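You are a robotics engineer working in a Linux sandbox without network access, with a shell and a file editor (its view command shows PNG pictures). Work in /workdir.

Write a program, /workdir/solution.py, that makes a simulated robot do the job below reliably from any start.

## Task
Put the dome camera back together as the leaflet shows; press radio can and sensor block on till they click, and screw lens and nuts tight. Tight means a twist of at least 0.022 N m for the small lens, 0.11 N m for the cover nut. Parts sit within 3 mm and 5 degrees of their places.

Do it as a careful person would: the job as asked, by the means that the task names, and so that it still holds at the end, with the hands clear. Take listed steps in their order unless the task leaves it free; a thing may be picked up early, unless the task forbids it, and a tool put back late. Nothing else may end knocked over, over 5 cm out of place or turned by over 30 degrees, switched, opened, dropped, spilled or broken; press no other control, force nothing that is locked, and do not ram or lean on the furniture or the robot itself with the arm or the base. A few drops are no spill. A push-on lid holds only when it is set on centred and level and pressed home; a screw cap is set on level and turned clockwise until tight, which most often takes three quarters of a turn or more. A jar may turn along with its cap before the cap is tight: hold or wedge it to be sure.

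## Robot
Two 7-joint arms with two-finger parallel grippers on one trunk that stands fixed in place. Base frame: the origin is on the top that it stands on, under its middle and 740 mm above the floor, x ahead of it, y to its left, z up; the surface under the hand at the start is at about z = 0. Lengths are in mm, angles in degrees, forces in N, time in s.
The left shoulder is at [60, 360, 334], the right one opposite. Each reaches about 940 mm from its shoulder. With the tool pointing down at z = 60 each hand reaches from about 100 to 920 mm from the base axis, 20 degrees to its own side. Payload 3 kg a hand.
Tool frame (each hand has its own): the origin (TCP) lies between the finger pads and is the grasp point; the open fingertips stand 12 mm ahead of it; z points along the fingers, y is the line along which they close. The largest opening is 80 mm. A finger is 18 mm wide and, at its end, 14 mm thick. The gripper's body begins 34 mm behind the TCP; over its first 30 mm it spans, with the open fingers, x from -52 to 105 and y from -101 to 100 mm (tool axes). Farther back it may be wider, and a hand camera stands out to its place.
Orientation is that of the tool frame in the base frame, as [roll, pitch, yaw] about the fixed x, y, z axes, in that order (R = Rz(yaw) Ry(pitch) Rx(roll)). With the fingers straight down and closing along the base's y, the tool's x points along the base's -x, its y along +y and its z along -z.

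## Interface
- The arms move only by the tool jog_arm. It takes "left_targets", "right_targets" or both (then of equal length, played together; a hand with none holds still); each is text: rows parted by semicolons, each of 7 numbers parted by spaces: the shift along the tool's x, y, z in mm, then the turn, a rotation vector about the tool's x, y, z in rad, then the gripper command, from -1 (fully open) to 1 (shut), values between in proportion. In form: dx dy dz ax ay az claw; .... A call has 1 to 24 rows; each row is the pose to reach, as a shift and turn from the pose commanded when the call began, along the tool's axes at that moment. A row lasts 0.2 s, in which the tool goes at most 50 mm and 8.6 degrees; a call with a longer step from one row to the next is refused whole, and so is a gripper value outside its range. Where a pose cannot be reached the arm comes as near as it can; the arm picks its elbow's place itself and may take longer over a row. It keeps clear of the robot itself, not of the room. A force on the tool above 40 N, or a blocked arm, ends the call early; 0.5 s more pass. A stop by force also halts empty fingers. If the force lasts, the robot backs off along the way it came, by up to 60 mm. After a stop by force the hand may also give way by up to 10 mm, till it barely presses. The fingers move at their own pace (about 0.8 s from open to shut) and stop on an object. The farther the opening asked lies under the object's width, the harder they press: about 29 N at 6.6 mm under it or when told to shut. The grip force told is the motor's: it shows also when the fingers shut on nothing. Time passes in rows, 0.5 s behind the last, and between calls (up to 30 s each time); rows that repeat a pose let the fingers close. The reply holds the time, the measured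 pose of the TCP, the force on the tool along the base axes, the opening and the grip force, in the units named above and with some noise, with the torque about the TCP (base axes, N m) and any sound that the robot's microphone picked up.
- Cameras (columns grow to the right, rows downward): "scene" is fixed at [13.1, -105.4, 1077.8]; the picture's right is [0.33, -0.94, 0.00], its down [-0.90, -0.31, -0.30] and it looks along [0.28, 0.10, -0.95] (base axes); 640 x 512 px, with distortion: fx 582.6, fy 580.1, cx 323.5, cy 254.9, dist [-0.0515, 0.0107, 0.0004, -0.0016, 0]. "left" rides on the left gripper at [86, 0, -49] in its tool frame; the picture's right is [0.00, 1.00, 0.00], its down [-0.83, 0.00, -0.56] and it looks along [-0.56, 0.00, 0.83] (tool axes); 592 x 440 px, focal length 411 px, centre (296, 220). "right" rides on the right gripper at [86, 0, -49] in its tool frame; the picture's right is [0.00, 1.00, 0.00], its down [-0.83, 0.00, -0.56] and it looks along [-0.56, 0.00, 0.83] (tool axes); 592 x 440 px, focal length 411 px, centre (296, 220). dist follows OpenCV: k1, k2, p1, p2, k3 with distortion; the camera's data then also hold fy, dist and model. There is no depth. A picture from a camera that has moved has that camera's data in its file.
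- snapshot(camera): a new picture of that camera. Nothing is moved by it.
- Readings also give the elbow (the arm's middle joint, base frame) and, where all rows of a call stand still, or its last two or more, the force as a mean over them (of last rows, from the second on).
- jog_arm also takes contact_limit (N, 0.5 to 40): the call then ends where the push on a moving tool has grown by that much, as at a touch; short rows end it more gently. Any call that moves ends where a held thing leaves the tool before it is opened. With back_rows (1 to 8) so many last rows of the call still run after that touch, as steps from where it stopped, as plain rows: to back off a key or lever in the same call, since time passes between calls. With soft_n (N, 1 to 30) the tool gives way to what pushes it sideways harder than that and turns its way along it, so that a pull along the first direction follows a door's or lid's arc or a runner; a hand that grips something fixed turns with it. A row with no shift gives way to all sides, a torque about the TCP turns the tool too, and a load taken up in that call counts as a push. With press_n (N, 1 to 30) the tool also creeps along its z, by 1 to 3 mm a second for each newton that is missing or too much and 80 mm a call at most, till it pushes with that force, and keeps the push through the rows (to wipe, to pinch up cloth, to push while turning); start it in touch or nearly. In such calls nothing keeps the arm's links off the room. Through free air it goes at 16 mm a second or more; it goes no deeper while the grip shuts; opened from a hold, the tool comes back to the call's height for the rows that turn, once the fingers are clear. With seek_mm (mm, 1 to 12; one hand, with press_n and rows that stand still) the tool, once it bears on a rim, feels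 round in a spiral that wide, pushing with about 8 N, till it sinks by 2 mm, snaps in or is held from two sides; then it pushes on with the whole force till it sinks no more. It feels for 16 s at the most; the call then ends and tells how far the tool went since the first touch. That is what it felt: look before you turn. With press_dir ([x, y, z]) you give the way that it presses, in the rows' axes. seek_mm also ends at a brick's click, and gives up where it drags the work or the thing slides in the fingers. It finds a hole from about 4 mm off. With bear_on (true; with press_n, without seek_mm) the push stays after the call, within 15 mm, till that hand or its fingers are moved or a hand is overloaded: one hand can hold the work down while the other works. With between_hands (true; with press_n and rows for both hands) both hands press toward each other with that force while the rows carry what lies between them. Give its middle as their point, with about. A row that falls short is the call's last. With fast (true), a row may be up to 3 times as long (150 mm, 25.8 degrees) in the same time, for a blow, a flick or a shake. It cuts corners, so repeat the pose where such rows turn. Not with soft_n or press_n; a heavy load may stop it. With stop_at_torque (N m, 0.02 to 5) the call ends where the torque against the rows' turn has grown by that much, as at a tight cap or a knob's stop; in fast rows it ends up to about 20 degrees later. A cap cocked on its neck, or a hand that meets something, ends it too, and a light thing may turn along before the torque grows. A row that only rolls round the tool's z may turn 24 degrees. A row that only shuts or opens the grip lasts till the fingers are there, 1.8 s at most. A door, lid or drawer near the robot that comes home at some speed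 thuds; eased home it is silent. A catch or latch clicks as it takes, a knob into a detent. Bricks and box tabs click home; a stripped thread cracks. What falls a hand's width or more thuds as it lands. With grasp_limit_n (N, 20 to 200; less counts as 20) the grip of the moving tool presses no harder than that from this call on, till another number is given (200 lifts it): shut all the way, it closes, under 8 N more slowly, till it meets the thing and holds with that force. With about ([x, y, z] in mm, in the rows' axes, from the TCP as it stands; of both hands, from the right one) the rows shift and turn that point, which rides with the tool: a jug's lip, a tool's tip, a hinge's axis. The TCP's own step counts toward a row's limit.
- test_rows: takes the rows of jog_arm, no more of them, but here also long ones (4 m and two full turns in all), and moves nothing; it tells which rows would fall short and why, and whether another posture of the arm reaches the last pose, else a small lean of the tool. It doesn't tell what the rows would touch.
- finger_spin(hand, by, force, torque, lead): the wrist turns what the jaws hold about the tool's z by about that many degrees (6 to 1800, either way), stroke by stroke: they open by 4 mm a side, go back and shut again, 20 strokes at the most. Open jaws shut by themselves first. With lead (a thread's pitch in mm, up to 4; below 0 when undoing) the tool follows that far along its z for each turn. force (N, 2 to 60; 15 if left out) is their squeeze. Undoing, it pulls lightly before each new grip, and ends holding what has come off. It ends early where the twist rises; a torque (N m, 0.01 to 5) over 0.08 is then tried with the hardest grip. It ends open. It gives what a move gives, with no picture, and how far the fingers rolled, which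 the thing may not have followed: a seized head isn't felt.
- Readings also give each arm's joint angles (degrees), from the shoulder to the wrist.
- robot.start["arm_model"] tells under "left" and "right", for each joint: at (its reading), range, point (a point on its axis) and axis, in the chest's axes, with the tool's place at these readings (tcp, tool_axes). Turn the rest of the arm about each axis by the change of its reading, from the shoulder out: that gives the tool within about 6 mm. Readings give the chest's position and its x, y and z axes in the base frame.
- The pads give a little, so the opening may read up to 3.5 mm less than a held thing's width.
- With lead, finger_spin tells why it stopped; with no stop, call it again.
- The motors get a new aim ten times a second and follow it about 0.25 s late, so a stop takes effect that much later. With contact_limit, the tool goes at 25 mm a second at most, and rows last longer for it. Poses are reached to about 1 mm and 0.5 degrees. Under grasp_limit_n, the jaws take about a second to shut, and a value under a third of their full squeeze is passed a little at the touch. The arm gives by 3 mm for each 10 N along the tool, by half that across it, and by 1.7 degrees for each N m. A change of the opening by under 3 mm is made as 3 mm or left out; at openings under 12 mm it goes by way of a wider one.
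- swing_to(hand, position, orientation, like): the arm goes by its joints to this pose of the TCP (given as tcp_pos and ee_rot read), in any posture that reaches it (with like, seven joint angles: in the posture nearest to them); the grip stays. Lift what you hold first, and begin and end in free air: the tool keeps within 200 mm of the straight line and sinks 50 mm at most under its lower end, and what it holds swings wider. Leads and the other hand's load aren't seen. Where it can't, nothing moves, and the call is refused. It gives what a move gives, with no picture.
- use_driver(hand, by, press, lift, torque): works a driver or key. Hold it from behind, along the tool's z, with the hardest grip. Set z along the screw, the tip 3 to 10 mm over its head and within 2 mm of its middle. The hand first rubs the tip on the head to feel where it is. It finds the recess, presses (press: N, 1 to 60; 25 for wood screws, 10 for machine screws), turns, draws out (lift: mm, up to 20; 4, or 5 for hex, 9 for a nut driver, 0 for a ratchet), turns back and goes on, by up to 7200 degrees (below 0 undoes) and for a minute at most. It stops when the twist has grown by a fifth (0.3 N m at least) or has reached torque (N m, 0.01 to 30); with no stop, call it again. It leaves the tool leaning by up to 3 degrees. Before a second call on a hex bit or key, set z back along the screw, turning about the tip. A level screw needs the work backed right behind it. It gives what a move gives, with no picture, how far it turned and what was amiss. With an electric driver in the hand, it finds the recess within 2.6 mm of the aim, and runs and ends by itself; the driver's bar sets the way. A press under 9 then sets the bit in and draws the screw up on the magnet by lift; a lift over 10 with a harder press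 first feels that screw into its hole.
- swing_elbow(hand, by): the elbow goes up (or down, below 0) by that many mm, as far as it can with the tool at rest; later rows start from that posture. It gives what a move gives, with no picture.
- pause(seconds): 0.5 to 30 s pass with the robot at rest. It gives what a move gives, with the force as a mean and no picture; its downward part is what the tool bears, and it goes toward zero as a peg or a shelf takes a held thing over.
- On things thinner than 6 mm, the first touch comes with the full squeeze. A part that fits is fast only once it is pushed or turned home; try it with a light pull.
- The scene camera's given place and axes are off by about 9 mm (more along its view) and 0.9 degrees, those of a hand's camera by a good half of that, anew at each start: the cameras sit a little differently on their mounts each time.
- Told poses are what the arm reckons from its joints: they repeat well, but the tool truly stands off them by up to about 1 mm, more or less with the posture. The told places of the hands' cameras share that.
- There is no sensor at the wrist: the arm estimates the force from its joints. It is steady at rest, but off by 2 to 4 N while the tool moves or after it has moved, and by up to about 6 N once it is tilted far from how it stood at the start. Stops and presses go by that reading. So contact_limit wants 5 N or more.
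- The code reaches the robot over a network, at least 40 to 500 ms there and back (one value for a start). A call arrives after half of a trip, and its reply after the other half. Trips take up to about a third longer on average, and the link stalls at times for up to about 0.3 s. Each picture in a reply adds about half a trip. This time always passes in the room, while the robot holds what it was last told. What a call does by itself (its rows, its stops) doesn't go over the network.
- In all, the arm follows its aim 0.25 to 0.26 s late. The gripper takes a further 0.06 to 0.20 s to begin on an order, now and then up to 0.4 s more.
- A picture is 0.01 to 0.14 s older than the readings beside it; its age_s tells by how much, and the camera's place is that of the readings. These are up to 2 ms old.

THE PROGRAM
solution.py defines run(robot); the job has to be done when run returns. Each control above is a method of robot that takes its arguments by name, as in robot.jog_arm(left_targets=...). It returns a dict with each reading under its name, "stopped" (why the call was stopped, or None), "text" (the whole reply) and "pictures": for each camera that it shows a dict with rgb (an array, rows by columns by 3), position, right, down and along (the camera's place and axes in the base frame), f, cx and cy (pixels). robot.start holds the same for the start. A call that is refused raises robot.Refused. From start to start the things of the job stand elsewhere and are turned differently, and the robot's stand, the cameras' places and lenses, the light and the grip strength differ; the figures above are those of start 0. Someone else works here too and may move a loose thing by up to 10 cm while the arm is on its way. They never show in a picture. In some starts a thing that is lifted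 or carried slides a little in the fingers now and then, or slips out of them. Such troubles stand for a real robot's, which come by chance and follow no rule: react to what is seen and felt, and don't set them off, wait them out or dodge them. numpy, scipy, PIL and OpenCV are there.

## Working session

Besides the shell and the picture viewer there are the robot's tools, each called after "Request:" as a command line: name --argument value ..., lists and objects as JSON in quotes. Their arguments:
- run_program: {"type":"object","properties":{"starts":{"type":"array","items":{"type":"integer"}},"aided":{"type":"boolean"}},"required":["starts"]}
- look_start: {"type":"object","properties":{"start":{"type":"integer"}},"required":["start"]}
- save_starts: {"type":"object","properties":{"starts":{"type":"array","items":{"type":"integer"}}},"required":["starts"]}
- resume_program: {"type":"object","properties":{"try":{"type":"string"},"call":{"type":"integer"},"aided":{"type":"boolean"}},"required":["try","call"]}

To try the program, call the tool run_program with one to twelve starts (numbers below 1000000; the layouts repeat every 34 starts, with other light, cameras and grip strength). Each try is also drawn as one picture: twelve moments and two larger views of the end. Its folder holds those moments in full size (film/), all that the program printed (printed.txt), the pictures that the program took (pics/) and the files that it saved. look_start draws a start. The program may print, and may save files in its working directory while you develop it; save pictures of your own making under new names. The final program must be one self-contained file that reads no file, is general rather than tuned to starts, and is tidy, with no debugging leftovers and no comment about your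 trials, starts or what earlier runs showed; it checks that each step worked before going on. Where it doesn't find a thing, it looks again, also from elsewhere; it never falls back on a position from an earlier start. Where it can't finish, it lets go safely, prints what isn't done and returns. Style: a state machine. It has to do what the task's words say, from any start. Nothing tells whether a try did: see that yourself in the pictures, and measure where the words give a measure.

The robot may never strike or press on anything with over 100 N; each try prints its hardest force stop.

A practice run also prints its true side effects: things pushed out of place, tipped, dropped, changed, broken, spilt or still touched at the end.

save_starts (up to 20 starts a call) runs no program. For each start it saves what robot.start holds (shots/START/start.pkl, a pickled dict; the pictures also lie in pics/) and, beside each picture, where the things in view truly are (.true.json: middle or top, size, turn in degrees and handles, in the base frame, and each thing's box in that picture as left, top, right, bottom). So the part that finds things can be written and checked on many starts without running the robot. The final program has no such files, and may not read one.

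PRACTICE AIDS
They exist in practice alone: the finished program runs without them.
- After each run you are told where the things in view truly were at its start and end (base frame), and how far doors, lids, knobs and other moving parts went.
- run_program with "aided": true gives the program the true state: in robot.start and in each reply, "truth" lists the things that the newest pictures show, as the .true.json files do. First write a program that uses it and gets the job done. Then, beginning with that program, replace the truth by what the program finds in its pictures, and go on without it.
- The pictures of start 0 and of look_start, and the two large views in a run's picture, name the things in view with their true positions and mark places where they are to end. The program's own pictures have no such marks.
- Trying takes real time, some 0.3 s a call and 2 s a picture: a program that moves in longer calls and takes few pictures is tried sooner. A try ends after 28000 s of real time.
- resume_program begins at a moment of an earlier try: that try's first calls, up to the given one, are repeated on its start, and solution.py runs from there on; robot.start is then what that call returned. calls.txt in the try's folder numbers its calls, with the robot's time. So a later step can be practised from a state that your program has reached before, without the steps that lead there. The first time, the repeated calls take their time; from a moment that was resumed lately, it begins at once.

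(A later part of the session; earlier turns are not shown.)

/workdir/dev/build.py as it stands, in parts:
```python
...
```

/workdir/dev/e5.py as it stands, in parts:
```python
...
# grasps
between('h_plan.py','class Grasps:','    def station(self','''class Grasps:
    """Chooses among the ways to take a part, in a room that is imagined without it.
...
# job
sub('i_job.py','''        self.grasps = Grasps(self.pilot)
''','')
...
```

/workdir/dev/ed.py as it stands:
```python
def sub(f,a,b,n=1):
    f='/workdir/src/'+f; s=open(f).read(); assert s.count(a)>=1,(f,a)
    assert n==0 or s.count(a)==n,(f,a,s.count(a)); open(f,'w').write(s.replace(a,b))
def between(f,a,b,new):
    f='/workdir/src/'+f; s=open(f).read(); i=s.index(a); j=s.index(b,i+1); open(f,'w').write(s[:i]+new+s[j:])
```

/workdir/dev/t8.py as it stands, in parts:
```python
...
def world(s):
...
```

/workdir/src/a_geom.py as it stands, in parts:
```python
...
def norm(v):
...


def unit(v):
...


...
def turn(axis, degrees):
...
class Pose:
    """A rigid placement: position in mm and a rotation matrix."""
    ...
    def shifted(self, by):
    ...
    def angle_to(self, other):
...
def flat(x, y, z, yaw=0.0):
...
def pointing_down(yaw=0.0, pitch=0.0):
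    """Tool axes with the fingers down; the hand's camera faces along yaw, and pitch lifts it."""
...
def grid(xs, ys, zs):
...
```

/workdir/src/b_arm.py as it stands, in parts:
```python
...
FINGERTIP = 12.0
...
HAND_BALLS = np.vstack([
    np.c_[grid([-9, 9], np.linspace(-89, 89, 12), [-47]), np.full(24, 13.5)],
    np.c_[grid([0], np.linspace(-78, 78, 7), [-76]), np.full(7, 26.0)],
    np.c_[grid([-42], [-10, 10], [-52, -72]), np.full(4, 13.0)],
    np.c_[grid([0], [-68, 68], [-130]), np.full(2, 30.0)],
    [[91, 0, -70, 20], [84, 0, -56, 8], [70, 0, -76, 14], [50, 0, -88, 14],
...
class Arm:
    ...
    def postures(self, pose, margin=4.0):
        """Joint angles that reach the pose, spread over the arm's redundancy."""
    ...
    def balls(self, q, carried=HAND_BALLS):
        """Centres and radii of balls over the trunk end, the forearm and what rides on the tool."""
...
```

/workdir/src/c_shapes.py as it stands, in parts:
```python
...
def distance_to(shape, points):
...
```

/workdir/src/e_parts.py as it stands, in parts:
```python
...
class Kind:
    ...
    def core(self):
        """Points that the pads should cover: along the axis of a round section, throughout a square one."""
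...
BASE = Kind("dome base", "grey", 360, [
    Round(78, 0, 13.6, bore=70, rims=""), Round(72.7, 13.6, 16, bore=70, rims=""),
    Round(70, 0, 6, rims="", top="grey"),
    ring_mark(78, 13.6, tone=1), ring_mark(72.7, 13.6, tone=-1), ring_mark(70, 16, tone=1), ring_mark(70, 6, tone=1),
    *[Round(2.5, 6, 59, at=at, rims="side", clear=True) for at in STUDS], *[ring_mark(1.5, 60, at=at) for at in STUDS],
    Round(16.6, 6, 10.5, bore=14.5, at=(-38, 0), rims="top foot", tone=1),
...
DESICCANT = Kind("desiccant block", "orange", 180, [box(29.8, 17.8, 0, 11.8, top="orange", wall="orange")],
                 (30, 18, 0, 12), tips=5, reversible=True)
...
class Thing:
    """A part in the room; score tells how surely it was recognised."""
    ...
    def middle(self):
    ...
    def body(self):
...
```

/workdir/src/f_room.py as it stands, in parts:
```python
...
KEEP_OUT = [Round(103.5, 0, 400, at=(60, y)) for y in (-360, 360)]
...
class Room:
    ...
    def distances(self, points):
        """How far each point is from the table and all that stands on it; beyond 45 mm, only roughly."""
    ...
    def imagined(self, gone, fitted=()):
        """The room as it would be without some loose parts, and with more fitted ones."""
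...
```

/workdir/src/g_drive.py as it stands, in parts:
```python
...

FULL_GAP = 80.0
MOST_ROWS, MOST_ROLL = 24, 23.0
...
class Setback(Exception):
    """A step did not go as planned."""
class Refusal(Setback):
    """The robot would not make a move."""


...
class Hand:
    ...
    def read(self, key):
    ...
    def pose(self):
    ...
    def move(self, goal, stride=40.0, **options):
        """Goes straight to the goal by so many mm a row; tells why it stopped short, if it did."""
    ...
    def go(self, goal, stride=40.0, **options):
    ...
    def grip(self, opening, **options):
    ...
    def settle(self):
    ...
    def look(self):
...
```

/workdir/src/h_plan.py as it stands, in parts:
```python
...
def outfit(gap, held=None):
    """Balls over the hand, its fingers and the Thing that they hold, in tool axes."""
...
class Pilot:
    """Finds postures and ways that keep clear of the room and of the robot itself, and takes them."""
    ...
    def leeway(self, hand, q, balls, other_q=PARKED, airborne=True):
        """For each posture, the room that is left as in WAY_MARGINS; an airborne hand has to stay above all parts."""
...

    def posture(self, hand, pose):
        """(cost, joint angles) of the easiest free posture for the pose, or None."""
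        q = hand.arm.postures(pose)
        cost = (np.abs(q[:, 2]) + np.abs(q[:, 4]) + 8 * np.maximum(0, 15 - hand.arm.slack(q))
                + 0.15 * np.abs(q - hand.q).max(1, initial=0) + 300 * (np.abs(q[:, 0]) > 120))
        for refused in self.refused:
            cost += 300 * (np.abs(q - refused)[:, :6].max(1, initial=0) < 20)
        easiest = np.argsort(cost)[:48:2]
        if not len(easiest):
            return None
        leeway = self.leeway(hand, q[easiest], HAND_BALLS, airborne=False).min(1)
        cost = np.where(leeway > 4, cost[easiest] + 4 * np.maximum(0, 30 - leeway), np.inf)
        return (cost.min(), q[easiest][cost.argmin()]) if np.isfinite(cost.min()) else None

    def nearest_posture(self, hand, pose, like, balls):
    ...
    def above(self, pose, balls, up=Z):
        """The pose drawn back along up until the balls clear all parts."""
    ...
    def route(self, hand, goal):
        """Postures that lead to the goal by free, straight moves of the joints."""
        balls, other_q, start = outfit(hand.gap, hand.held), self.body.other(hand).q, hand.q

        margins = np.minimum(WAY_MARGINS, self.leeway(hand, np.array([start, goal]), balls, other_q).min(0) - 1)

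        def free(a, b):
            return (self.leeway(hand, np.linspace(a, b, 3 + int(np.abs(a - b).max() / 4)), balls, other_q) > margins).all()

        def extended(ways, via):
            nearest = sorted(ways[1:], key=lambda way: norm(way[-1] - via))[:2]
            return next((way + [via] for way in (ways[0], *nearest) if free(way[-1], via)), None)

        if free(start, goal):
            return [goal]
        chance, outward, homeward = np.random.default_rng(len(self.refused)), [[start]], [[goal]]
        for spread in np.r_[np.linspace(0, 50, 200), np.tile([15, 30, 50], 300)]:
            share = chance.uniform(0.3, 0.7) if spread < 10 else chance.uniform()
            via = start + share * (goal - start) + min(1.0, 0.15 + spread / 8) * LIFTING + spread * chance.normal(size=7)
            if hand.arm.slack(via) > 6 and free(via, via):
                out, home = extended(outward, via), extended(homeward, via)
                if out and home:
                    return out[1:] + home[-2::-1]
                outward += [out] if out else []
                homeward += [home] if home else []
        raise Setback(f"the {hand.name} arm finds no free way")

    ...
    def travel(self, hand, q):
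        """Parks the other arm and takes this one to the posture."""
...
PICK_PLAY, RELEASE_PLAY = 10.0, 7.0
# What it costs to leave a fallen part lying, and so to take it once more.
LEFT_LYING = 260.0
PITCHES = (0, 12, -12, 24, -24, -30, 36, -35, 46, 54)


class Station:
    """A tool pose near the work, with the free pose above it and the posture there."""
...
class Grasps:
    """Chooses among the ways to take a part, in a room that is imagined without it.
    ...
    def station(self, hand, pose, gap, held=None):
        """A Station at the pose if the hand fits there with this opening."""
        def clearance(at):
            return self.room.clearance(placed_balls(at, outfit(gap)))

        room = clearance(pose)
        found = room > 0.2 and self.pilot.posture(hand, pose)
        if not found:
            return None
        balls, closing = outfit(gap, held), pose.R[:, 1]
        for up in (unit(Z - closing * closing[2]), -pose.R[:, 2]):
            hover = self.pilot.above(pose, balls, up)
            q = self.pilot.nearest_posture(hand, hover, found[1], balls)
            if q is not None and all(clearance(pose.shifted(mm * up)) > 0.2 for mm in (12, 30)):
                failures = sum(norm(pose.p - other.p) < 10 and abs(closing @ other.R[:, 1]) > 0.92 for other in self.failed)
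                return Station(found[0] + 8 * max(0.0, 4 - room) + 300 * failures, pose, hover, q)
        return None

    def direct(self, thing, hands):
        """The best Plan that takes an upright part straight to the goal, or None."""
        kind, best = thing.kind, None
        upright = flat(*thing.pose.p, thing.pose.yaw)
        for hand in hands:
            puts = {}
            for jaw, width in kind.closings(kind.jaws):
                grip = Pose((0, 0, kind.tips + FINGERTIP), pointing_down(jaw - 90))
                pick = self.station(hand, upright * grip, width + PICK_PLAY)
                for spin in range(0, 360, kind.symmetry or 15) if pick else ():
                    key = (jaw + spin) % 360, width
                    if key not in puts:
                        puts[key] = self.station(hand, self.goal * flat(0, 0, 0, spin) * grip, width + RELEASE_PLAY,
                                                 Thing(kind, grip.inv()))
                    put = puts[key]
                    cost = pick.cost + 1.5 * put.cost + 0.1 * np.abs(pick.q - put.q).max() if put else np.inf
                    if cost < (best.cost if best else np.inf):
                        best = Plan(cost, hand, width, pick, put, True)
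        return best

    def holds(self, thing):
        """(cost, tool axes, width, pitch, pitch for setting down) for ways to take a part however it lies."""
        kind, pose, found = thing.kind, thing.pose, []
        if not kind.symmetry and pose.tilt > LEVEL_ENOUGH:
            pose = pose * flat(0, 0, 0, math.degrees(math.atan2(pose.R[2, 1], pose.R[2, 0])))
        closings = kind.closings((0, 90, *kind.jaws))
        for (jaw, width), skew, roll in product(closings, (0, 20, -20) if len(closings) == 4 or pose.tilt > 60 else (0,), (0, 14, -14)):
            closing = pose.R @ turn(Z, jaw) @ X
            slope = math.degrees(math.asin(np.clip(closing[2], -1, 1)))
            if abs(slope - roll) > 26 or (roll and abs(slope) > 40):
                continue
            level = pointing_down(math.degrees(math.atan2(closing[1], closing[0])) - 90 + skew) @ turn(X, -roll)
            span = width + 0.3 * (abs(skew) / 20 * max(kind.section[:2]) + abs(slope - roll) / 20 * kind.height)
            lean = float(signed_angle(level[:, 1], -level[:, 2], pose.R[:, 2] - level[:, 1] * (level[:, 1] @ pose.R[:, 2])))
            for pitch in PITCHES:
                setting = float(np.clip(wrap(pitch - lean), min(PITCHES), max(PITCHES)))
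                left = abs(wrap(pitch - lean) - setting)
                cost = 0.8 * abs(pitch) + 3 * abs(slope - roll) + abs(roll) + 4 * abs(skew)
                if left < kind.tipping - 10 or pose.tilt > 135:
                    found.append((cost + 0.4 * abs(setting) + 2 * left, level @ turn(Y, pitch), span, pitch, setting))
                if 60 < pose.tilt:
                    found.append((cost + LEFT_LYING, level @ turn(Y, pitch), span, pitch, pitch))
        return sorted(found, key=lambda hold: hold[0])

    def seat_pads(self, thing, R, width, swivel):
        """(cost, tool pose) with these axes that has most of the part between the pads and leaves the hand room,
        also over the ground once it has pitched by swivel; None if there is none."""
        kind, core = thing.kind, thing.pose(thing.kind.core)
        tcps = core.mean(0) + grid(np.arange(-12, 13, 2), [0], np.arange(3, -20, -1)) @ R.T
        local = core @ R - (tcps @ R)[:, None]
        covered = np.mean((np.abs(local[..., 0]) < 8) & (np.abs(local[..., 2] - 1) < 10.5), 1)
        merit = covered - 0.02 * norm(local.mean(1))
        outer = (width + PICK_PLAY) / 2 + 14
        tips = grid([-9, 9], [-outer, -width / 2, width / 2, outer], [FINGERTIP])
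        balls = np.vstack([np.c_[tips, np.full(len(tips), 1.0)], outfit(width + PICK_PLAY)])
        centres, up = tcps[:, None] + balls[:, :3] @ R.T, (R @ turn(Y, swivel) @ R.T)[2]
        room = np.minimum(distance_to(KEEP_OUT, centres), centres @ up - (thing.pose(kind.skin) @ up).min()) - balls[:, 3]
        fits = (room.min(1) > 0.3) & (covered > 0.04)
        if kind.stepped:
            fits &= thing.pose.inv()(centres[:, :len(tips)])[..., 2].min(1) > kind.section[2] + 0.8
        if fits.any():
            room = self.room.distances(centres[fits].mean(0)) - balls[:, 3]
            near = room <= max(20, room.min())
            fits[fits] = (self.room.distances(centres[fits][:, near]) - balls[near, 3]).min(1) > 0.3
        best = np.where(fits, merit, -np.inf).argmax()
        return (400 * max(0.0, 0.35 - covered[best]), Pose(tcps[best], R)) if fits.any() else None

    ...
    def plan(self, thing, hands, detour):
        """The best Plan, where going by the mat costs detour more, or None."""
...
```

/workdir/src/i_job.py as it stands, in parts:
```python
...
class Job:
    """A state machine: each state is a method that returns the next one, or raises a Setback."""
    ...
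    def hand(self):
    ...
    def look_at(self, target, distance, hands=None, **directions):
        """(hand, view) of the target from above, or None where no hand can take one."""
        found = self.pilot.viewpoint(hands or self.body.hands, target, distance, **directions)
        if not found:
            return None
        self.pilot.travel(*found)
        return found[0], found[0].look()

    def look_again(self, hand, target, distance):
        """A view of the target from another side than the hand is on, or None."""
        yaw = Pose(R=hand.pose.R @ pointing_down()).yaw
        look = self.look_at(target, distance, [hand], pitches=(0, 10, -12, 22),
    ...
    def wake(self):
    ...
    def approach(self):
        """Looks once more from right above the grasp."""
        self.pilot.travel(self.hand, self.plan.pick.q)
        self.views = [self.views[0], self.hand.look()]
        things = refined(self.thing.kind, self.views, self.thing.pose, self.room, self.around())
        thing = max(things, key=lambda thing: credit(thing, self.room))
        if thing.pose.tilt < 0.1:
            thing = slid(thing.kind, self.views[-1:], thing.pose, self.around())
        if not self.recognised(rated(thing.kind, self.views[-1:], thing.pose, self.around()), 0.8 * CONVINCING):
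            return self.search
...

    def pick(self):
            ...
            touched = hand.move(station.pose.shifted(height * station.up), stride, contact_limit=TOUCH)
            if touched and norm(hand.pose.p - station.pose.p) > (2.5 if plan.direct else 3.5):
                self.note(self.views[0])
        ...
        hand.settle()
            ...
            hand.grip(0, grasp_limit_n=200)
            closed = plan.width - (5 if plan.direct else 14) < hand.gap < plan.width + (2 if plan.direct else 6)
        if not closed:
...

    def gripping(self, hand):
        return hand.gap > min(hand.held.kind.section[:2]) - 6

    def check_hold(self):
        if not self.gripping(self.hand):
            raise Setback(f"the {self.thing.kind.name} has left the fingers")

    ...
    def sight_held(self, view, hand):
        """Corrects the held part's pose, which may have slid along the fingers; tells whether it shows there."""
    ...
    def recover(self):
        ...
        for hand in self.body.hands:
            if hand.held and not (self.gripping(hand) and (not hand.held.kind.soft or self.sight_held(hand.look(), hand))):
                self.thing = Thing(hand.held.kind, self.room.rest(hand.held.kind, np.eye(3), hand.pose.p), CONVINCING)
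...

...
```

```bash
cd /workdir; cat dev/sm.sh dev/lg.sh; grep -n "Setback\|Not done" runs/028_start19/printed.txt | head -20; grep -n "Setback\|Not done" runs/028_start13/printed.txt | head -20; ls runs/028_start19 | head; ls runs/028_start19/state*.pkl runs/028_start13/state*.pkl; cat dev/spy.py
```

```text
#!/bin/bash
# sm.sh run from-regex [n]
grep -v "^  #\|loose\|via" /workdir/runs/$1/log.txt | sed -n "/$2/,\$p" | sed 's/array//g;s/np.float64//g;s/ real .*//' | cut -c1-${W:-190} | head -${3:-50}
#!/bin/bash
# lg.sh dir from-regex to-regex
awk -v a="$2" -v b="$3" '$0~a{f=1} f&&b!=""&&$0~b{print;exit} f' /workdir/runs/$1/log.txt | sed -E "s/'stopped': ['\"](stopped in row [0-9]+)? ?(\([a-z ]*\))?:? ?(.{0,45})[^}]*(, 'heard'[^}]*)\}/STOP \3 \4}/; s/'stopped': ['\"](stopped in row [0-9]+)? ?(\([a-z ]*\))?:? ?(.{0,45})[^}]*/STOP \3/; s/\{'seconds': 0.5\}//; s/array//g; s/'contact_limit'/cl/" | grep -v "pause" | if [ -z "$FULL" ]; then sed -E "s/ r\[[^]]*\]//; s/ T\[[^]]*\]//"; else cat; fi | cut -c1-${W:-210}
1:Setback in inspect cover nut : the right arm finds no free way
2:Setback in inspect cover nut : the right arm finds no free way
3:Setback in inspect cover nut : the right arm finds no free way
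4:Setback in inspect cover nut : the right arm finds no free way
5:Setback in unblock cover nut : no grasp fits the cover nut
6:Setback in search cover nut : the cover nut is not in sight
7:Setback in unblock cover nut : no grasp fits the cover nut
8:Setback in search cover nut : the cover nut is not in sight
9:Setback in unblock cover nut : no grasp fits the cover nut
10:Setback in unblock cover nut : no grasp fits the cover nut
1:Setback in approach power board : the right hand was stopped: out of reach
2:Setback in approach power board : the right hand was stopped: out of reach
3:Setback in approach power board : the right hand was stopped: out of reach
4:Setback in approach power board : the right hand was stopped: out of reach
5:Setback in approach power board : the right hand was stopped: out of reach
6:Setback in approach power board : the right hand was stopped: out of reach
7:Setback in approach power board : the right hand was stopped: out of reach
8:Setback in approach power board : the right hand was stopped: out of reach
9:Setback in pick power board : the fingers met something beside the power board
10:Setback in approach power board : the right hand was stopped: out of reach
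calls.txt
film
film.png
log.txt
pics
printed.txt
solution.py
state00.pkl
state01.pkl
state02.pkl
runs/028_start13/state00.pkl
runs/028_start13/state01.pkl
runs/028_start13/state02.pkl
runs/028_start19/state00.pkl
runs/028_start19/state01.pkl
runs/028_start19/state02.pkl
runs/028_start19/state03.pkl
runs/028_start19/state04.pkl
runs/028_start19/state05.pkl
runs/028_start19/state06.pkl
runs/028_start19/state07.pkl
runs/028_start19/state08.pkl
runs/028_start19/state09.pkl
runs/028_start19/state10.pkl
runs/028_start19/state11.pkl
runs/028_start19/state12.pkl
runs/028_start19/state13.pkl
runs/028_start19/state14.pkl
runs/028_start19/state15.pkl
runs/028_start19/state16.pkl
runs/028_start19/state17.pkl


# ======== development only
import pickle, time, traceback, base64, zlib
np.set_printoptions(precision=2, suppress=True, linewidth=200)
_LOG = open('log.txt', 'w'); _N = {'call': 0, 'pic': 0, 'state': '', 't0': time.time()}
def log(*a): print(*a, file=_LOG, flush=True)
def _ps(P): return '%s y%.1f t%.1f' % (P.p.round(2), P.yaw, P.tilt)
_call = Body.call
def call(self, control, **kw):
    try: r = _call(self, control, **kw)
    except Setback as e:
        log('  !!', control, str(e)[:300]); raise
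    _N['call'] += 1; L = self.reading
    h = kw.get('hand') or ('left' if 'left_targets' in kw else 'right' if 'right_targets' in kw else _N.get('h', 'left')); _N['h'] = h
    opt = {k: v for k, v in kw.items() if k not in ('hand', 'position', 'like', 'orientation', 'left_targets', 'right_targets')}
    extra = {k: v for k, v in L.items() if v and not k.startswith(('left_', 'right_', 'chest', 'text', 'pictures', 'truth', 'clock', 'left joints', 'right joints', 'stops so', 'hardest'))}
    H = self.hands[h == 'right']
    log('  #%d %.1f %s %s %s p%s r%s F%s T%s g%s/%s %s' % (_N['call'], L['clock'], control[:5], h[0], opt or '', H.pose.p.round(1), L[h + '_ee_rot'], L[h + '_wrist_force'], L[h + '_torque'], L[h + '_finger_gap'], L[h + '_gripper_force'], extra or ''))
    if control == 'finger_spin' or 'seek_mm' in kw: log('     TEXT', ' | '.join(l for l in L['text'].split('\n') if not l.startswith(('left_', 'right_', 'chest', 'clock')))[:600])
    return r
Body.call = call
def picture(self, camera):
    r = self.robot.snapshot(camera=camera); _N['call'] += 1; _N['truth'] = r.get('truth'); _N['picture'] = r['pictures'][camera]
    return r['pictures'][camera]
Body.picture = picture
_look = Hand.look
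def look(self):
    v = _look(self); _N['pic'] += 1; J = _N['job']
    def th(t): return t and (t.kind.name, t.pose.p, t.pose.R, t.score)
    pickle.dump(dict(pic=_N['picture'], tool=(v.tool.p, v.tool.R), mount=(self.mount.p, self.mount.R), cast=self.cast, gap=self.gap, hand=self.name, state=_N['state'], truth=_N['truth'],
                     held=th(self.held), thing=th(J.thing), fitted=[th(t) for t in J.room.fitted], loose=[th(t) for t in J.room.loose], board=J.room.board.p, step=len(STEPS) - len(J.steps)), open('v%03d.pkl' % _N['pic'], 'wb'))
    log('  PIC v%03d' % _N['pic']); return v
Hand.look = look
def _wrap(owner, name, show):
    f = getattr(owner, name) if not isinstance(owner, dict) else owner[name]
    def g(*a, **k):
        r = f(*a, **k); show(r, *a, **k); return r
    g.__name__ = name
    setattr(owner, name, g) if not isinstance(owner, dict) else owner.__setitem__(name, g)
_wrap(globals(), 'calibrated', lambda r, *a: log('  cal', r[0].p, np.degrees(rotvec(r[0].R @ GIVEN_MOUNT.R.T)), _ps(r[1]), round(r[2], 2)))
_wrap(globals(), 'find_base', lambda r, *a: log('  base', r[0], r[1] and r[1].p))
_wrap(globals(), 'identify', lambda r, k, v, *a: log('  identify', k.name, len(v), _ps(r.pose), round(r.score, 2)))
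_wrap(Job, 'recognised', lambda r, s, t, *a: log('  recognised', r, t.kind.name, _ps(t.pose), round(t.score, 2)))
_wrap(Job, 'scan', lambda r, s, *a, **k: log('  loose', [(t.kind.name.split()[0][:3] + t.kind.name.split()[-1][:3], *t.middle[:2].round().astype(int).tolist(), round(t.pose.tilt), round(t.score, 2)) for t in s.room.loose]))
_wrap(Grasps, 'plan', lambda r, *a: log('  plan', r and (r.hand.name, r.direct, round(r.cost), round(r.width, 1), round(r.pick.cost), r.pick.pose.p, r.pick.pose.R[:, 2], round(r.put.cost), r.put.pose.p, r.put.pose.R[:, 2])))
_wrap(globals(), 'sighting', lambda f, kind, view, pose, o: log('   sight', kind.name, 'd', (f.pose.p - pose.p)[:2], round(wrap(f.pose.yaw - pose.yaw), 1), 'sup %.2f n%d' % (f.support, f.count), 'at', _ps(f.pose)))
_sh = Job.sight_held
def sight_held(self, view, hand):
    before = hand.held.pose; _N['fits'] = []; r = _sh(self, view, hand); f = max(_N['fits'], key=lambda f: f.support)
    log('   held', r, 'd', hand.held.pose.p - before.p, 'sup %.2f n%d' % (f.support, f.count)); return r
Job.sight_held = sight_held
_fit = Fit.__init__
def fit(self, *a, **k):
    _fit(self, *a, **k); _N['fits'] = _N.get('fits', [])[-20:] + [self]
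Fit.__init__ = fit
_wrap(globals(), 'found_over', lambda r, place, step, *a: log('   found', _ps(place.inv() * r.pose), round(r.score, 2), [(t['centre'], t['yaw'], t['tilt'], t.get('foot_top_z')) for t in (_N['truth'] or []) if (step.kind.name.split()[-1] in t['name'] or t['name'] == 'dome base') and norm(np.array(t['centre'][:2]) - place.p[:2]) < 70]))
_wrap(Job, 'sink', lambda r, s: log('   sink', r, 'height %.1f' % s.height(), 'miss', (s.hand.pose.p - s.seat().p)[:2]))
_wrap(Job, 'bare', lambda r, s, *a: log('   bare', r))
_wrap(Pilot, 'route', lambda r, s, h, g: len(r) > 1 and log('   via', r[0].round(), 'from', h.q.round(), 'to', g.round()))
def _pack(J):
    def th(t): return t and (t.kind.name, t.pose.p, t.pose.R, t.score)
    return dict(n=len(J.steps), board=J.room.board.p, fitted=[th(t) for t in J.room.fitted], loose=[th(t) for t in J.room.loose],
                hands=[(h.mount.p, h.mount.R, h.cast, h.offset, h.bias, h.opening) for h in J.body.hands], model=_N['model'], call=_N['call'])
def _unpack(J, d):
    K = {k.name: k for k in (BASE, *[s.kind for s in STEPS])}
    def th(t): return Thing(K[t[0]], Pose(t[1], Rotation.from_matrix(t[2]).as_matrix()), t[3])
    J.steps = J.steps[len(J.steps) - d['n']:]; J.room.board = Pose(d['board']); J.room.fitted = [th(t) for t in d['fitted']]; J.room.loose = [th(t) for t in d['loose']]; J.uncalibrated = []
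    for h, (p, R, h.cast, h.offset, h.bias, h.opening) in zip(J.body.hands, d['hands']): h.mount = Pose(p, R); h.biases = [h.bias] * 5
    _N['call'] = d['call']
def run(robot):
    d = RESUME and pickle.loads(zlib.decompress(base64.b64decode(RESUME)))
    if d: robot.start['arm_model'] = d['model']
    _N['model'] = robot.start['arm_model']; J = _N['job'] = Job(robot)
    if d: _unpack(J, d)
    state = J.choose if d else J.wake; first = True
    if 'patch' in globals(): patch(J)
    while state:
        name = _N['state'] = state.__name__; log('%s [%s] real %.0f' % (name.upper(), J.steps[0].kind.name if J.steps else '', time.time() - _N['t0']))
        if name == 'choose':
            if not any(h.held for h in J.body.hands): pickle.dump(_pack(J), open('state%02d.pkl' % (len(STEPS) - len(J.steps)), 'wb')) if first or _N.get('n') != len(J.steps) else None
            first = False; _N['n'] = len(J.steps)
            if len(STEPS) - len(J.steps) >= UNTIL: break
        try: state = state()
        except Setback as e:
            print('Setback in', name, J.steps[0].kind.name if J.steps else '', ':', str(e)[:110]); log('  SETBACK', e); J.attempt.setbacks += 1
            state = J.recover
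        except Exception:
            print(traceback.format_exc()[-700:]); log(traceback.format_exc()); break
        if J.steps and J.attempt.setbacks >= SETBACKS or J.attempt.setbacks > MOST_SETBACKS + 6: break
    print('done %d, calls %d, pics %d, clock %.0f, real %.0f' % (len(STEPS) - len(J.steps), _N['call'], _N['pic'], J.body.reading['clock'], time.time() - _N['t0']))
```

```bash
cd /workdir; grep -n "no free way" runs/028_start19/log.txt | head -2; awk '/no free way/{c++} c<2' runs/028_start19/log.txt | tail -22 | cut -c1-230; grep -n "def _unpack" -r dev/*.py | head -3
```

```text
1645:  SETBACK the right arm finds no free way
1649:  SETBACK the right arm finds no free way
  identify cover nut 1 [203.96 102.95  19.06] y-93.7 t94.7 0.36
  #1040 1780.2 jog_a r  p[206.8 122.5 115.9] r[179.9, -22.1, -120.0] F[0.8, 0.9, -0.1] T[-0.22, 0.19, -0.04] g80.0/0.0 
   via [ 70.  14.   2. 131.   2.  42. -22.] from [ 68.  23.   4. 120.   3.  59.  10.] to [ 72.  11.  -0. 143.   0.  26. -48.]
  #1041 1781.7 swing r  p[213.1 123.  136.7] r[175.9, -6.5, -86.7] F[0.6, 1.2, -0.2] T[-0.23, 0.07, 0.0] g80.0/0.0 
  #1042 1783.0 swing r  p[204.3  92.5 114.6] r[-179.9, 0.2, -60.0] F[1.2, 1.7, 0.7] T[-0.26, 0.18, 0.08] g80.0/0.0 
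  #1043 1784.1 pause r {'seconds': 0.5} p[204.3  92.6 114.5] r[180.0, 0.2, -60.1] F[1.1, 1.6, 0.6] T[-0.26, 0.16, 0.08] g80.0/0.1 
  PIC v172
  identify cover nut 2 [204.96 105.8    6.69] y-89.5 t94.6 0.2
  recognised False cover nut [204.96 105.8    6.69] y-89.5 t94.6 0.2
SEARCH [cover nut] real 3285
  #1045 1790.6 swing r  p[ 278.  -207.1  839.8] r[179.8, 35.0, -145.1] F[1.3, -0.1, -0.3] T[0.07, 0.0, 0.13] g80.0/0.0 
  #1046 1792.9 swing l  p[216.1  65.  249.6] r[179.9, -33.9, 120.1] F[2.0, -1.5, 0.3] T[0.2, 0.22, 0.28] g80.0/0.0 
  #1047 1793.9 pause l {'seconds': 0.5} p[215.7  64.9 249.5] r[179.9, -33.8, 120.1] F[1.6, -1.3, 0.6] T[0.23, 0.1, 0.27] g80.0/0.0 
  PIC v173
  loose [('covnut', 25, -65, 90, np.float64(0.53))]
CHOOSE [cover nut] real 3299
INSPECT [cover nut] real 3299
  #1049 1799.2 swing l  p[277.1 209.8 840.3] r[180.0, 35.2, 144.9] F[0.0, -1.2, -0.8] T[0.35, 0.15, 0.08] g80.0/0.1 
  SETBACK the right arm finds no free way
RECOVER [cover nut] real 3306
CHOOSE [cover nut] real 3306
INSPECT [cover nut] real 3306
dev/spy.py:65:def _unpack(J, d):
```

```bash
cd /workdir/dev; cp -r ../src ../src_old7; cat > /tmp/e.py <<'E'
from ed import *
# self clearance
sub('h_plan.py','''    def posture(self, hand, pose):''','''    def crowding(self, hand, q):
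        """For each posture, the cost of being so near the robot's body that it may refuse to go there."""
        return 25 * np.maximum(0, 13 - self.leeway(hand, q, HAND_BALLS)[:, 3:].min(1))

    def posture(self, hand, pose):''')
sub('h_plan.py','''        cost = np.where(leeway > 4, cost[easiest] + 4 * np.maximum(0, 30 - leeway), np.inf)
''','''        cost = np.where(leeway > 4, cost[easiest] + 4 * np.maximum(0, 30 - leeway), np.inf)
        cost += self.crowding(hand, q[easiest]) if leeway.min() < 13 else 0
''')
sub('h_plan.py','''raise Setback(f"the {hand.name} arm finds no free way")''','''raise Refusal(f"the {hand.name} arm finds no free way")''')
sub('g_drive.py','''"""The robot would not make a move."""''','''"""A move cannot be made."""''')
between('h_plan.py','''        balls, closing = outfit(gap, held), pose.R[:, 1]
''','''    def direct(self''','''        balls, closing, stations = outfit(gap, held), pose.R[:, 1], []
        failures = sum(int(abs(closing @ other.R[:, 1]) > 0.92) + int(pose.angle_to(other) < 13)
                       for other in self.failed if norm(pose.p - other.p) < 12)
        cost = found[0] + 8 * max(0.0, 4 - room) + 200 * failures
        outward = unit((pose.p - min((hand.arm.shoulder for hand in self.pilot.body.hands), key=lambda p: norm(p - pose.p))) * (1, 1, 0))
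        for up in (Z, -pose.R[:, 2], Z + 0.6 * outward)[:2 if held else 3]:
            up = unit(up - closing * (closing @ up))
            hover = self.pilot.above(pose, balls, up)
            q = self.pilot.nearest_posture(hand, hover, found[1], balls)
            if q is not None and all(clearance(pose.shifted(mm * up)) > 0.2 for mm in (12, 30)):
                stations.append(Station(cost + self.pilot.crowding(hand, q)[0], pose, hover, q))
                if stations[-1].cost == cost:
                    break
        return min(stations, key=lambda station: station.cost, default=None)

''')
sub('h_plan.py','''LEFT_LYING = 260.0
''','''LEFT_LYING = 260.0
# What it costs to grip a part by its ends or corners.
ROUGH = 420.0
''')
sub('h_plan.py','''        return sorted(found, key=lambda hold: hold[0])
''','''        skin = pose(kind.skin - kind.core.mean(0)) - pose.p
        for yaw, pitch in product(range(0, 360, 15), (0, -24, -35, 36, 54) if not kind.stepped else ()):
            R = pointing_down(yaw, pitch)
            span = 2 * np.abs(skin @ R[:, 1]).max()
            found += [(ROUGH + span + 0.8 * abs(pitch), R, span, pitch, pitch)] if span < FULL_GAP - PICK_PLAY else []
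        return sorted(found, key=lambda hold: hold[0])
''')
sub('h_plan.py','''        room = np.minimum(distance_to(KEEP_OUT, centres), centres @ up - (thing.pose(kind.skin) @ up).min()) - balls[:, 3]
        fits = (room.min(1) > 0.3) & (covered > 0.04)
''','''        over_ground = (centres @ up - balls[:, 3]).min(1) - (thing.pose(kind.skin) @ up).min()
        off_robot = (distance_to(KEEP_OUT, tcps[:, None] + HAND_BALLS[:, :3] @ R.T) - HAND_BALLS[:, 3]).min(1)
        merit = covered - 0.02 * norm(local.mean(1)) - 0.03 * np.maximum(0, 6 - off_robot)
        fits = (over_ground > 0.3) & (off_robot > 0.3) & (covered > 0.04)
''')
sub('h_plan.py','''        merit = covered - 0.02 * norm(local.mean(1))
        outer''','''        outer''')
sub('i_job.py','''        if not found:
            return None
        self.pilot.travel(*found)
        return found[0], found[0].look()
''','''        if not found:
            return None
        try:
            self.pilot.travel(*found)
        except Refusal:
            return None
        return found[0], found[0].look()
''')
sub('i_job.py','''        self.pilot.travel(self.hand, self.plan.pick.q)
        self.views = [self.views[0], self.hand.look()]
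''','''        self.failed.append(self.plan.pick.pose)
        self.pilot.travel(self.hand, self.plan.pick.q)
        self.failed.pop()
        self.views = [self.views[0], self.hand.look()]
''')
sub('i_job.py','''(2.5 if plan.direct else 3.5)''','''(2.5 if plan.direct else 4.5)''')
sub('i_job.py','''closed = plan.width - (5 if plan.direct else 14) < hand.gap < plan.width + (2 if plan.direct else 6)''',
'''closed = plan.width - 5 < hand.gap < plan.width + 2 if plan.direct else EMPTY_GAP < hand.gap < plan.width + 6''')
sub('i_job.py','''    def gripping(self, hand):
        return hand.gap > min(hand.held.kind.section[:2]) - 6

''','')
sub('i_job.py','''if not self.gripping(self.hand):''','''if self.hand.gap < EMPTY_GAP:''')
sub('i_job.py','''not (self.gripping(hand) and (not hand.held.kind.soft or self.sight_held(hand.look(), hand)))''','''(hand.gap < EMPTY_GAP or hand.held.kind.soft and not self.sight_held(hand.look(), hand))''')
sub('g_drive.py','''FULL_GAP = 80.0''','''FULL_GAP, EMPTY_GAP = 80.0, 5.0''')
E
PYTHONPATH=. python3 /tmp/e.py; grep -n "gripping" ../src/*.py; python3 build.py; ls ../shots | tr '\n' ' '; (python3 t8.py 13 18 19 0 1 2 > /tmp/a.txt & python3 t8.py 3 4 5 6 7 8 > /tmp/b.txt; wait); cat /tmp/a.txt /tmp/b.txt
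```

```text
0 1 10 11 12 13 14 15 16 17 18 19 2 20 21 22 23 24 25 26 27 28 29 3 30 31 32 33 4 5 6 7 8 9 13 10  l33 l83 (power r t0 c168) r138 l50 r139 r30 r24 l33 l24 l23 l48 r22 r22 r44 l198 - -
18 11  l34 [desiccant block NONE [166. 324.   6.] t0] (power r t0 c32) l43 r38 r56 r30 l25 r34 l23 l20 l46 r23 r22 l36 l22 - -
19 19  l33 (desic l t0 c55) (power r t12 c19) r41 (brass l t90 c40) l236 r33 (senso r t0 c106) l32 l23 l20 l45 l23 l18 r25 l19 - -
0 13  r34 (desic r t23 c104) (power r t10 c19) r36 r44 (brass l t0 c34) r30 l60 r152 l65 l23 l49 r24 r22 l40 l140 - -
1 15  l26 l135 l43 l34 l128 l193 l32 l27 l28 l94 l103 (lens  l t0 c38) l20 l21 (dome  r t0 c17) (cover l t0 c95) - -
2 25  l59 (desic l t24 c29) (power r t0 c45) (brass r t90 c63) r42 l228 r32 l65 l69 r32 l20 l52 l20 l22 r222 l21 - -
3 15  r32 r30 (power r t0 c60) r40 r39 (brass l t0 c29) r29 r22 r166 l22 l21 r45 r22 r20 l32 (cover l t0 c75) - -
4 8  l32 (desic l t36 c19) r49 r40 r102 r180 r31 l25 l89 l21 l20 l45 l22 l20 r42 l21 - -
5 9  l29 r44 (power l t11 c63) r100 r48 r197 r39 l77 l25 l20 l15 l40 l17 l19 l23 (cover l t41 c24) - -
6 16  l39 (desic r t0 c50) (power l t11 c24) (brass l t90 c134) r54 l205 l70 l25 l48 l24 l23 l47 l24 l29 r100 (cover l t0 c55) - -
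7 16  l76 l145 (power r t0 c46) l36 (brass l t0 c37) (brass r t0 c51) r30 l26 l47 l24 l25 l51 r23 r22 r37 (cover r t0 c51) - -
8 21  l32 (desic r t0 c145) (power r t0 c17) (brass l t0 c40) (brass r t0 c44) l255 r31 l27 r71 l22 l21 l49 l21 l22 l35 (cover r t0 c35) - -
```

```bash
cd /workdir/dev; cat > t55.py <<'E'
from t8 import *
body,room=world(18); P=Pilot(body,room)
print([(t.kind.name[:6],t.middle.round().tolist(),round(t.pose.yaw),round(t.pose.tilt)) for t in room.loose if norm(t.middle[:2]-(166,324))<130], room.board.p)
th=[t for t in room.loose if t.kind is DESICCANT][0]
G=Grasps(P,room.imagined([th]),None,[])
n=0
for pen,R,w,pitch,sett in G.holds(th):
    s=G.seat_pads(th,R,w,sett-pitch)
    if s:
        pose=s[1]; o=[]
        for h in body.hands:
            q=h.arm.postures(pose)
            o.append((len(q), len(q) and P.leeway(h,q,HAND_BALLS,airborne=False).min(1).max().round(1), len(q) and P.leeway(h,q,HAND_BALLS,airborne=False)[P.leeway(h,q,HAND_BALLS,airborne=False).min(1).argmax()].round(), bool(G.station(h,pose,w+10))))
        print(round(pen),pitch,round(w),R[:,1].round(2),pose.p,o)
E
python3 t55.py | head -40
```

```text
[('power ', [159.0, 231.0, 6.0], 180, 0), ('desicc', [166.0, 324.0, 6.0], -97, 0), ('brass ', [250.0, 261.0, 18.0], -6, 0)] [300.  -5.   8.]
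```

```bash
cd /workdir/dev; cat > t55.py <<'E'
from t8 import *
body,room=world(18); P=Pilot(body,room)
th=[t for t in room.loose if t.kind is DESICCANT][0]
G=Grasps(P,room.imagined([th]),None,[])
H=G.holds(th); print(len(H))
core=th.pose(th.kind.core); out=[]
for pen,R,w,pitch,sett in H:
    tcps = core.mean(0) + grid(np.arange(-12, 13, 2), [0], np.arange(3, -20, -1)) @ R.T
    off=(distance_to(KEEP_OUT, tcps[:, None] + HAND_BALLS[:, :3] @ R.T) - HAND_BALLS[:, 3]).min(1)
    local = core @ R - (tcps @ R)[:, None]
    covered = np.mean((np.abs(local[..., 0]) < 8) & (np.abs(local[..., 2] - 1) < 10.5), 1)
    ok=(off>0.3)&(covered>0.04)
    if ok.any():
        outer = (w + PICK_PLAY) / 2 + 14
        tips = grid([-9, 9], [-outer, -w / 2, w / 2, outer], [FINGERTIP])
        balls = np.vstack([np.c_[tips, np.full(len(tips), 1.0)], outfit(w + PICK_PLAY)])
        c=tcps[ok][:, None] + balls[:, :3] @ R.T
        d=G.room.distances(c)-balls[:,3]; i=d.min(1).argmax()
        print(round(pen),pitch,round(w),R[:,1].round(2),ok.sum(),d[i].min().round(1),c[i,d[i].argmin()].round(), balls[d[i].argmin()].round())
E
python3 t55.py | head -40
```

```text
480
36 -30 30 [-0.12 -0.99  0.  ] 6 -5.0 [296. 308.  32.] [ 91.   0. -70.  20.]
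42 -35 30 [-0.12 -0.99  0.  ] 52 -11.2 [292. 309.  25.] [ 91.   0. -70.  20.]
65 54 30 [0.12 0.99 0.  ] 99 -1.9 [240. 305.  19.] [-42. -10. -52.  13.]
92 -30 32 [-0.12 -0.96  0.24] 1 -11.2 [189. 354. -10.] [  9. -35.  12.   1.]
92 -30 32 [-0.12 -0.96 -0.24] 24 -3.9 [176. 288.  -3.] [ 9. 35. 12.  1.]
98 -35 32 [-0.12 -0.96  0.24] 47 -8.4 [293. 313.  25.] [ 91.   0. -70.  20.]
98 -35 32 [-0.12 -0.96 -0.24] 99 -8.1 [287. 304.  28.] [ 91.   0. -70.  20.]
111 46 32 [0.12 0.96 0.24] 20 -6.5 [175. 289.  -5.] [ -9. -35.  12.   1.]
116 -30 39 [-0.45 -0.89  0.  ] 9 -5.3 [195. 341.   6.] [  6. -28.   8.   4.]
121 54 32 [0.12 0.96 0.24] 226 -3.8 [238. 302.  17.] [-42. -10. -52.  13.]
121 54 32 [ 0.12  0.96 -0.24] 73 -5.2 [246. 327.  16.] [-42.  10. -52.  13.]
122 -35 39 [ 0.22 -0.97  0.  ] 19 -4.7 [293. 353.  23.] [ 91.   0. -70.  20.]
122 -35 39 [-0.45 -0.89  0.  ] 66 -6.9 [278. 267.  27.] [ 91.   0. -70.  20.]
145 54 39 [-0.22  0.97  0.  ] 81 -3.0 [244. 332.  18.] [-42. -10. -52.  13.]
145 54 39 [0.45 0.89 0.  ] 103 -5.6 [244. 273.  29.] [-42. -10. -72.  13.]
172 -30 41 [ 0.22 -0.95 -0.24] 45 -4.9 [187. 289.  -4.] [ 9. 40. 12.  1.]
172 -30 41 [-0.44 -0.86  0.24] 22 -7.0 [199. 349.   5.] [  6. -37.   2.   4.]
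172 -30 41 [-0.44 -0.86 -0.24] 13 -7.0 [165. 282.  -6.] [ 9. 40. 12.  1.]
178 -35 41 [ 0.22 -0.95 -0.24] 127 -1.2 [178. 286.  -0.] [ 9. 40. 12.  1.]
178 -35 41 [-0.44 -0.86  0.24] 87 -8.0 [278. 273.  26.] [ 91.   0. -70.  20.]
178 -35 41 [-0.44 -0.86 -0.24] 68 -5.2 [276. 263.  26.] [ 91.   0. -70.  20.]
191 46 41 [-0.22  0.95  0.24] 140 -1.9 [176. 286.  -1.] [ -9. -40.  12.   1.]
191 46 41 [ 0.44  0.86 -0.24] 8 -12.4 [197. 349. -11.] [-9. 40. 12.  1.]
201 54 41 [-0.22  0.95  0.24] 279 -6.2 [250. 250.  47.] [  0. -78. -76.  26.]
201 54 41 [0.44 0.86 0.24] 101 -7.6 [241. 268.  28.] [-42. -10. -72.  13.]
201 54 41 [ 0.44  0.86 -0.24] 204 -3.9 [235. 304.  17.] [-42.  10. -52.  13.]
480 -35 32 [-0. -1.  0.] 37 -4.4 [294. 324.  24.] [ 91.   0. -70.  20.]
480 -35 32 [-0.26 -0.97  0.  ] 68 -10.7 [287. 292.  26.] [ 91.   0. -70.  20.]
480 -35 32 [-0.87 -0.5   0.  ] 7 -7.0 [233. 208.  21.] [ 91.   0. -70.  20.]
482 -35 34 [ 0.26 -0.97  0.  ] 15 -5.9 [294. 358.  22.] [ 91.   0. -70.  20.]
482 -35 34 [-0.5  -0.87  0.  ] 59 -5.7 [276. 260.  26.] [ 91.   0. -70.  20.]
482 -35 34 [-0.71 -0.71  0.  ] 32 -4.7 [202. 339.   4.] [  9. -36.  12.   1.]
491 54 28 [0.97 0.26 0.  ] 1 -17.0 [199. 240.   4.] [-42.  10. -52.  13.]
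495 54 32 [0. 1. 0.] 94 -2.4 [245. 314.  19.] [-42. -10. -52.  13.]
495 54 32 [0.26 0.97 0.  ] 102 -3.5 [237. 295.  19.] [-42. -10. -52.  13.]
495 54 32 [0.87 0.5  0.  ] 67 -4.0 [197. 250.  17.] [-42. -10. -52.  13.]
497 54 34 [-0.26  0.97  0.  ] 79 -3.0 [244. 334.  18.] [-42. -10. -52.  13.]
498 54 34 [0.5  0.87 0.  ] 102 -6.9 [227. 277.  14.] [-42. -10. -52.  13.]
498 54 34 [0.71 0.71 0.  ] 94 -7.4 [239. 265.  29.] [-42.  10. -72.  13.]
```

```bash
cd /workdir/dev; cat > t56.py <<'E'
from t8 import *
body,room=world(18); P=Pilot(body,room)
th=[t for t in room.loose if t.kind is DESICCANT][0]
G=Grasps(P,room.imagined([th]),None,[])
skin=th.pose(th.kind.skin-th.kind.core.mean(0))-th.pose.p
for yaw in range(0,360,10):
  for pitch in (-33,-30,-27,-24,-20,40,43,46,48,50,52):
    for roll in (0,-7,7):
      R=pointing_down(yaw)@turn(X,roll)@turn(Y,pitch); span=2*np.abs(skin@R[:,1]).max()
      s=G.seat_pads(th,R,span,0)
      if s:
        st=[G.station(h,s[1],span+10) for h in body.hands]
        print(yaw,pitch,roll,round(span),round(s[0]),s[1].p,[x and round(x.cost) for x in st])
E
python3 t56.py | head -40; cat p_col.py | head -40
```

```text
10 50 -7 35 114 [175.36 323.73  21.41] [445, 411]

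def run(robot):
    _N['model'] = robot.start['arm_model']; J = _N['job'] = Job(robot); J.wake(); P = J.pilot; D = []
    hand = J.body.hands[0]; S = hand.arm.shoulder * (1, 1, 0); shown = 0
    for az in (-20, -80):
      u = turn(Z, az) @ X
      for gap in (30, 60) if az == -20 else (30,):
        for pitch in (-35, -24, 0, 36, 54, 65, 80) if gap == 30 else (-35, 54, 80):
          for rel in range(-60, 61, 15) if pitch else range(-180, 180, 15):
            for yaw in (az + rel, az + rel + 180):
                R = pointing_down(yaw, pitch)
                if R[:, 2] @ u <= 1e-6: break
            far = Pose(S + 270 * u + 25 * Z, R); near = Pose(S + 70 * u + 25 * Z, R)
            now = hand.pose
            rows = [now.inv() * p for p in (Pose(S + 400 * u + 250 * Z, pointing_down(az + 180)), far.shifted(100 * Z), far, near)]
            text = "; ".join(" ".join(f"{v:.4f}" for v in (*s.p, *rotvec(s.R), 1 - 2 * gap / 80)) for s in rows)
            try: r = robot.test_rows(left_targets=text)
            except robot.Refused as e: print(e); continue
            if shown < 3: print(r['text'][:500]); shown += 1
            D.append((az, gap, pitch, rel, far.p, R, near.p, r['text']))
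    pickle.dump(D, open('col.pkl', 'wb')); print(len(D))
```

```bash
cd /workdir/dev; cat > t57.py <<'E'
from t8 import *
body,room=world(18); P=Pilot(body,room)
print([(t.kind.name[:6],t.middle.round().tolist()) for t in room.loose])
for pitch in (46,54,62,70,-30,-35,-42,-50):
    R=pointing_down(0,pitch); b=outfit(40); z=b[:,:3]@R[2]-b[:,3]; print(pitch,z.min().round(1),b[z.argmin()], R[:,2])
E
python3 t57.py; cat build.py
```

```text
[('power ', [159.0, 231.0, 6.0]), ('desicc', [166.0, 324.0, 6.0]), ('loudsp', [444.0, 111.0, 14.0]), ('brass ', [158.0, -116.0, 10.0]), ('brass ', [235.0, 103.0, 18.0]), ('brass ', [250.0, 261.0, 18.0]), ('mainbo', [339.0, 259.0, 20.0]), ('infrar', [245.0, -140.0, 18.0]), ('lens h', [317.0, -186.0, 12.0]), ('black ', [385.0, -150.0, 19.0]), ('clear ', [469.0, -180.0, 28.0]), ('dome c', [389.0, -373.0, 30.0]), ('radio ', [401.0, 79.0, 14.0]), ('sensor', [431.0, -34.0, 18.0]), ('small ', [444.0, 284.0, 17.0]), ('cover ', [222.0, -253.0, 15.0])]
46 -13.7 [ -5.9 -24.    8.5   3.6] [-0.72  0.   -0.69]
54 -16.4 [-42. -10. -52.  13.] [-0.81  0.   -0.59]
62 -25.7 [-42. -10. -52.  13.] [-0.88  0.   -0.47]
70 -34.7 [-42. -10. -52.  13.] [-0.94  0.   -0.34]
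-30 -13.9 [  5.9 -24.    8.5   3.6] [ 0.5   0.   -0.87]
-35 -14.9 [ 91.   0. -70.  20.] [ 0.57  0.   -0.82]
-42 -28.9 [ 91.   0. -70.  20.] [ 0.67  0.   -0.74]
-50 -44.7 [ 91.   0. -70.  20.] [ 0.77  0.   -0.64]
import sys,glob,base64,zlib,argparse,pickle
ap=argparse.ArgumentParser(); ap.add_argument('--final',action='store_true'); ap.add_argument('--resume'); ap.add_argument('--until',type=int,default=99); ap.add_argument('--setbacks',default='MOST_SETBACKS'); ap.add_argument('--patch')
a=ap.parse_args(); s=''.join(open(f).read() for f in sorted(glob.glob('/workdir/src/[a-z]_*.py')))
if not a.final:
    s=s.replace('''        print(f"Fitted: {kind.name}")\n''','')
    r=None
    if a.resume: b=open(a.resume,'rb').read(); r=base64.b64encode(zlib.compress(b)).decode(); print('resume at call',pickle.loads(b)['call'])
    s+=open('/workdir/dev/spy.py').read()+f'\nRESUME={r!r}\nUNTIL={a.until}\nSETBACKS={a.setbacks}\n'+(open(a.patch).read() if a.patch else '')
compile(s,'solution.py','exec'); open('/workdir/solution.py','w').write(s)
```

Request:
look_start --start 18

```text
clock: 0.0
left_tcp_pos: [518.1, 173.6, 342.3]
left_ee_rot: [-180.0, -0.1, -179.9]
left_wrist_force: [0.0, 0.0, 0.0]
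left_torque: [0.0, 0.0, 0.0]
left_finger_gap: 80.0
left_gripper_force: 0.2
left_joint angles: [16.3, -9.4, 5.6, 127.8, 1.1, 61.7, 21.4]
left_elbow: [85.9, 344.1, 659.2]
right_tcp_pos: [530.1, -230.9, 329.6]
right_ee_rot: [180.0, 0.0, -180.0]
right_wrist_force: [0.0, 0.0, 0.0]
right_torque: [0.0, 0.0, 0.0]
right_finger_gap: 80.0
right_gripper_force: 0.1
right_joint angles: [9.8, -10.0, 5.3, 130.3, 1.1, 59.7, 14.5]
right_elbow: [83.9, -348.1, 660.3]
chest position: [0.1, -0.1, 333.9]
chest axes: [[1.0, 0.0004, 0.0], [-0.0004, 1.0, 0.0], [0.0, 0.0, 1.0]]
pictures: runs/030_start18/pics/000_scene.png, runs/030_start18/pics/000_right.png, runs/030_start18/pics/000_left.png
```

View /workdir/runs/030_start18/pics/000_scene.png

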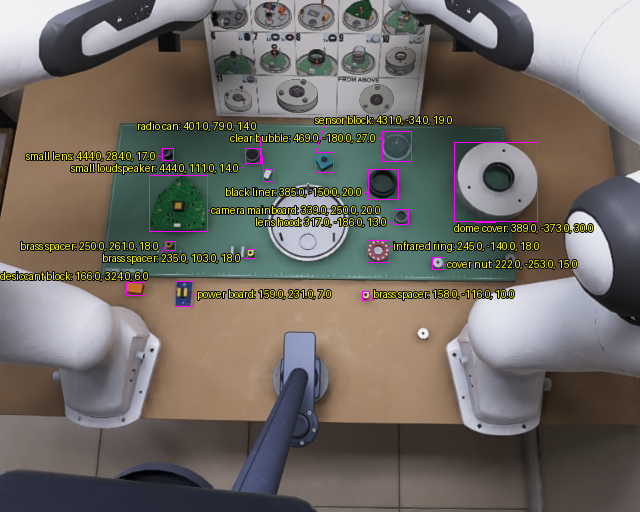

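```bash
cd /workdir/dev; cat > p_low.py <<'E'

def run(robot):
    _N['model'] = robot.start['arm_model']; J = _N['job'] = Job(robot); J.wake(); P = J.pilot
    hand = J.body.hands[0]; J.room.board = flat(300, -5, 8); J.room.fitted = [Thing(BASE, J.room.board)]
    for pitch in (0, 54, 62, 70, -30, -35, -42, -50):
        R = pointing_down(180 if pitch > 0 else 0, pitch); b = outfit(40); low = -(b[:, :3] @ R[2] - b[:, 3]).min()
        pose = Pose((600, 500, low + 90), R); f = P.posture(hand, pose)
        if not f: print(pitch, 'none'); continue
        P.travel(hand, f[1]); hand.grip(40); hand.go(pose.shifted(-75 * Z)); hand.settle()
        s = hand.move(pose.shifted(-125 * Z), stride=1.5, contact_limit=6); hand.settle()
        print(pitch, 'model', round(low, 1), 'real', hand.pose.p[2].round(1), hand.read('wrist_force'), hand.read('torque'), str(s)[:40])
        hand.go(pose)
E
python3 build.py --patch p_low.py
```

```text
(no output)
```

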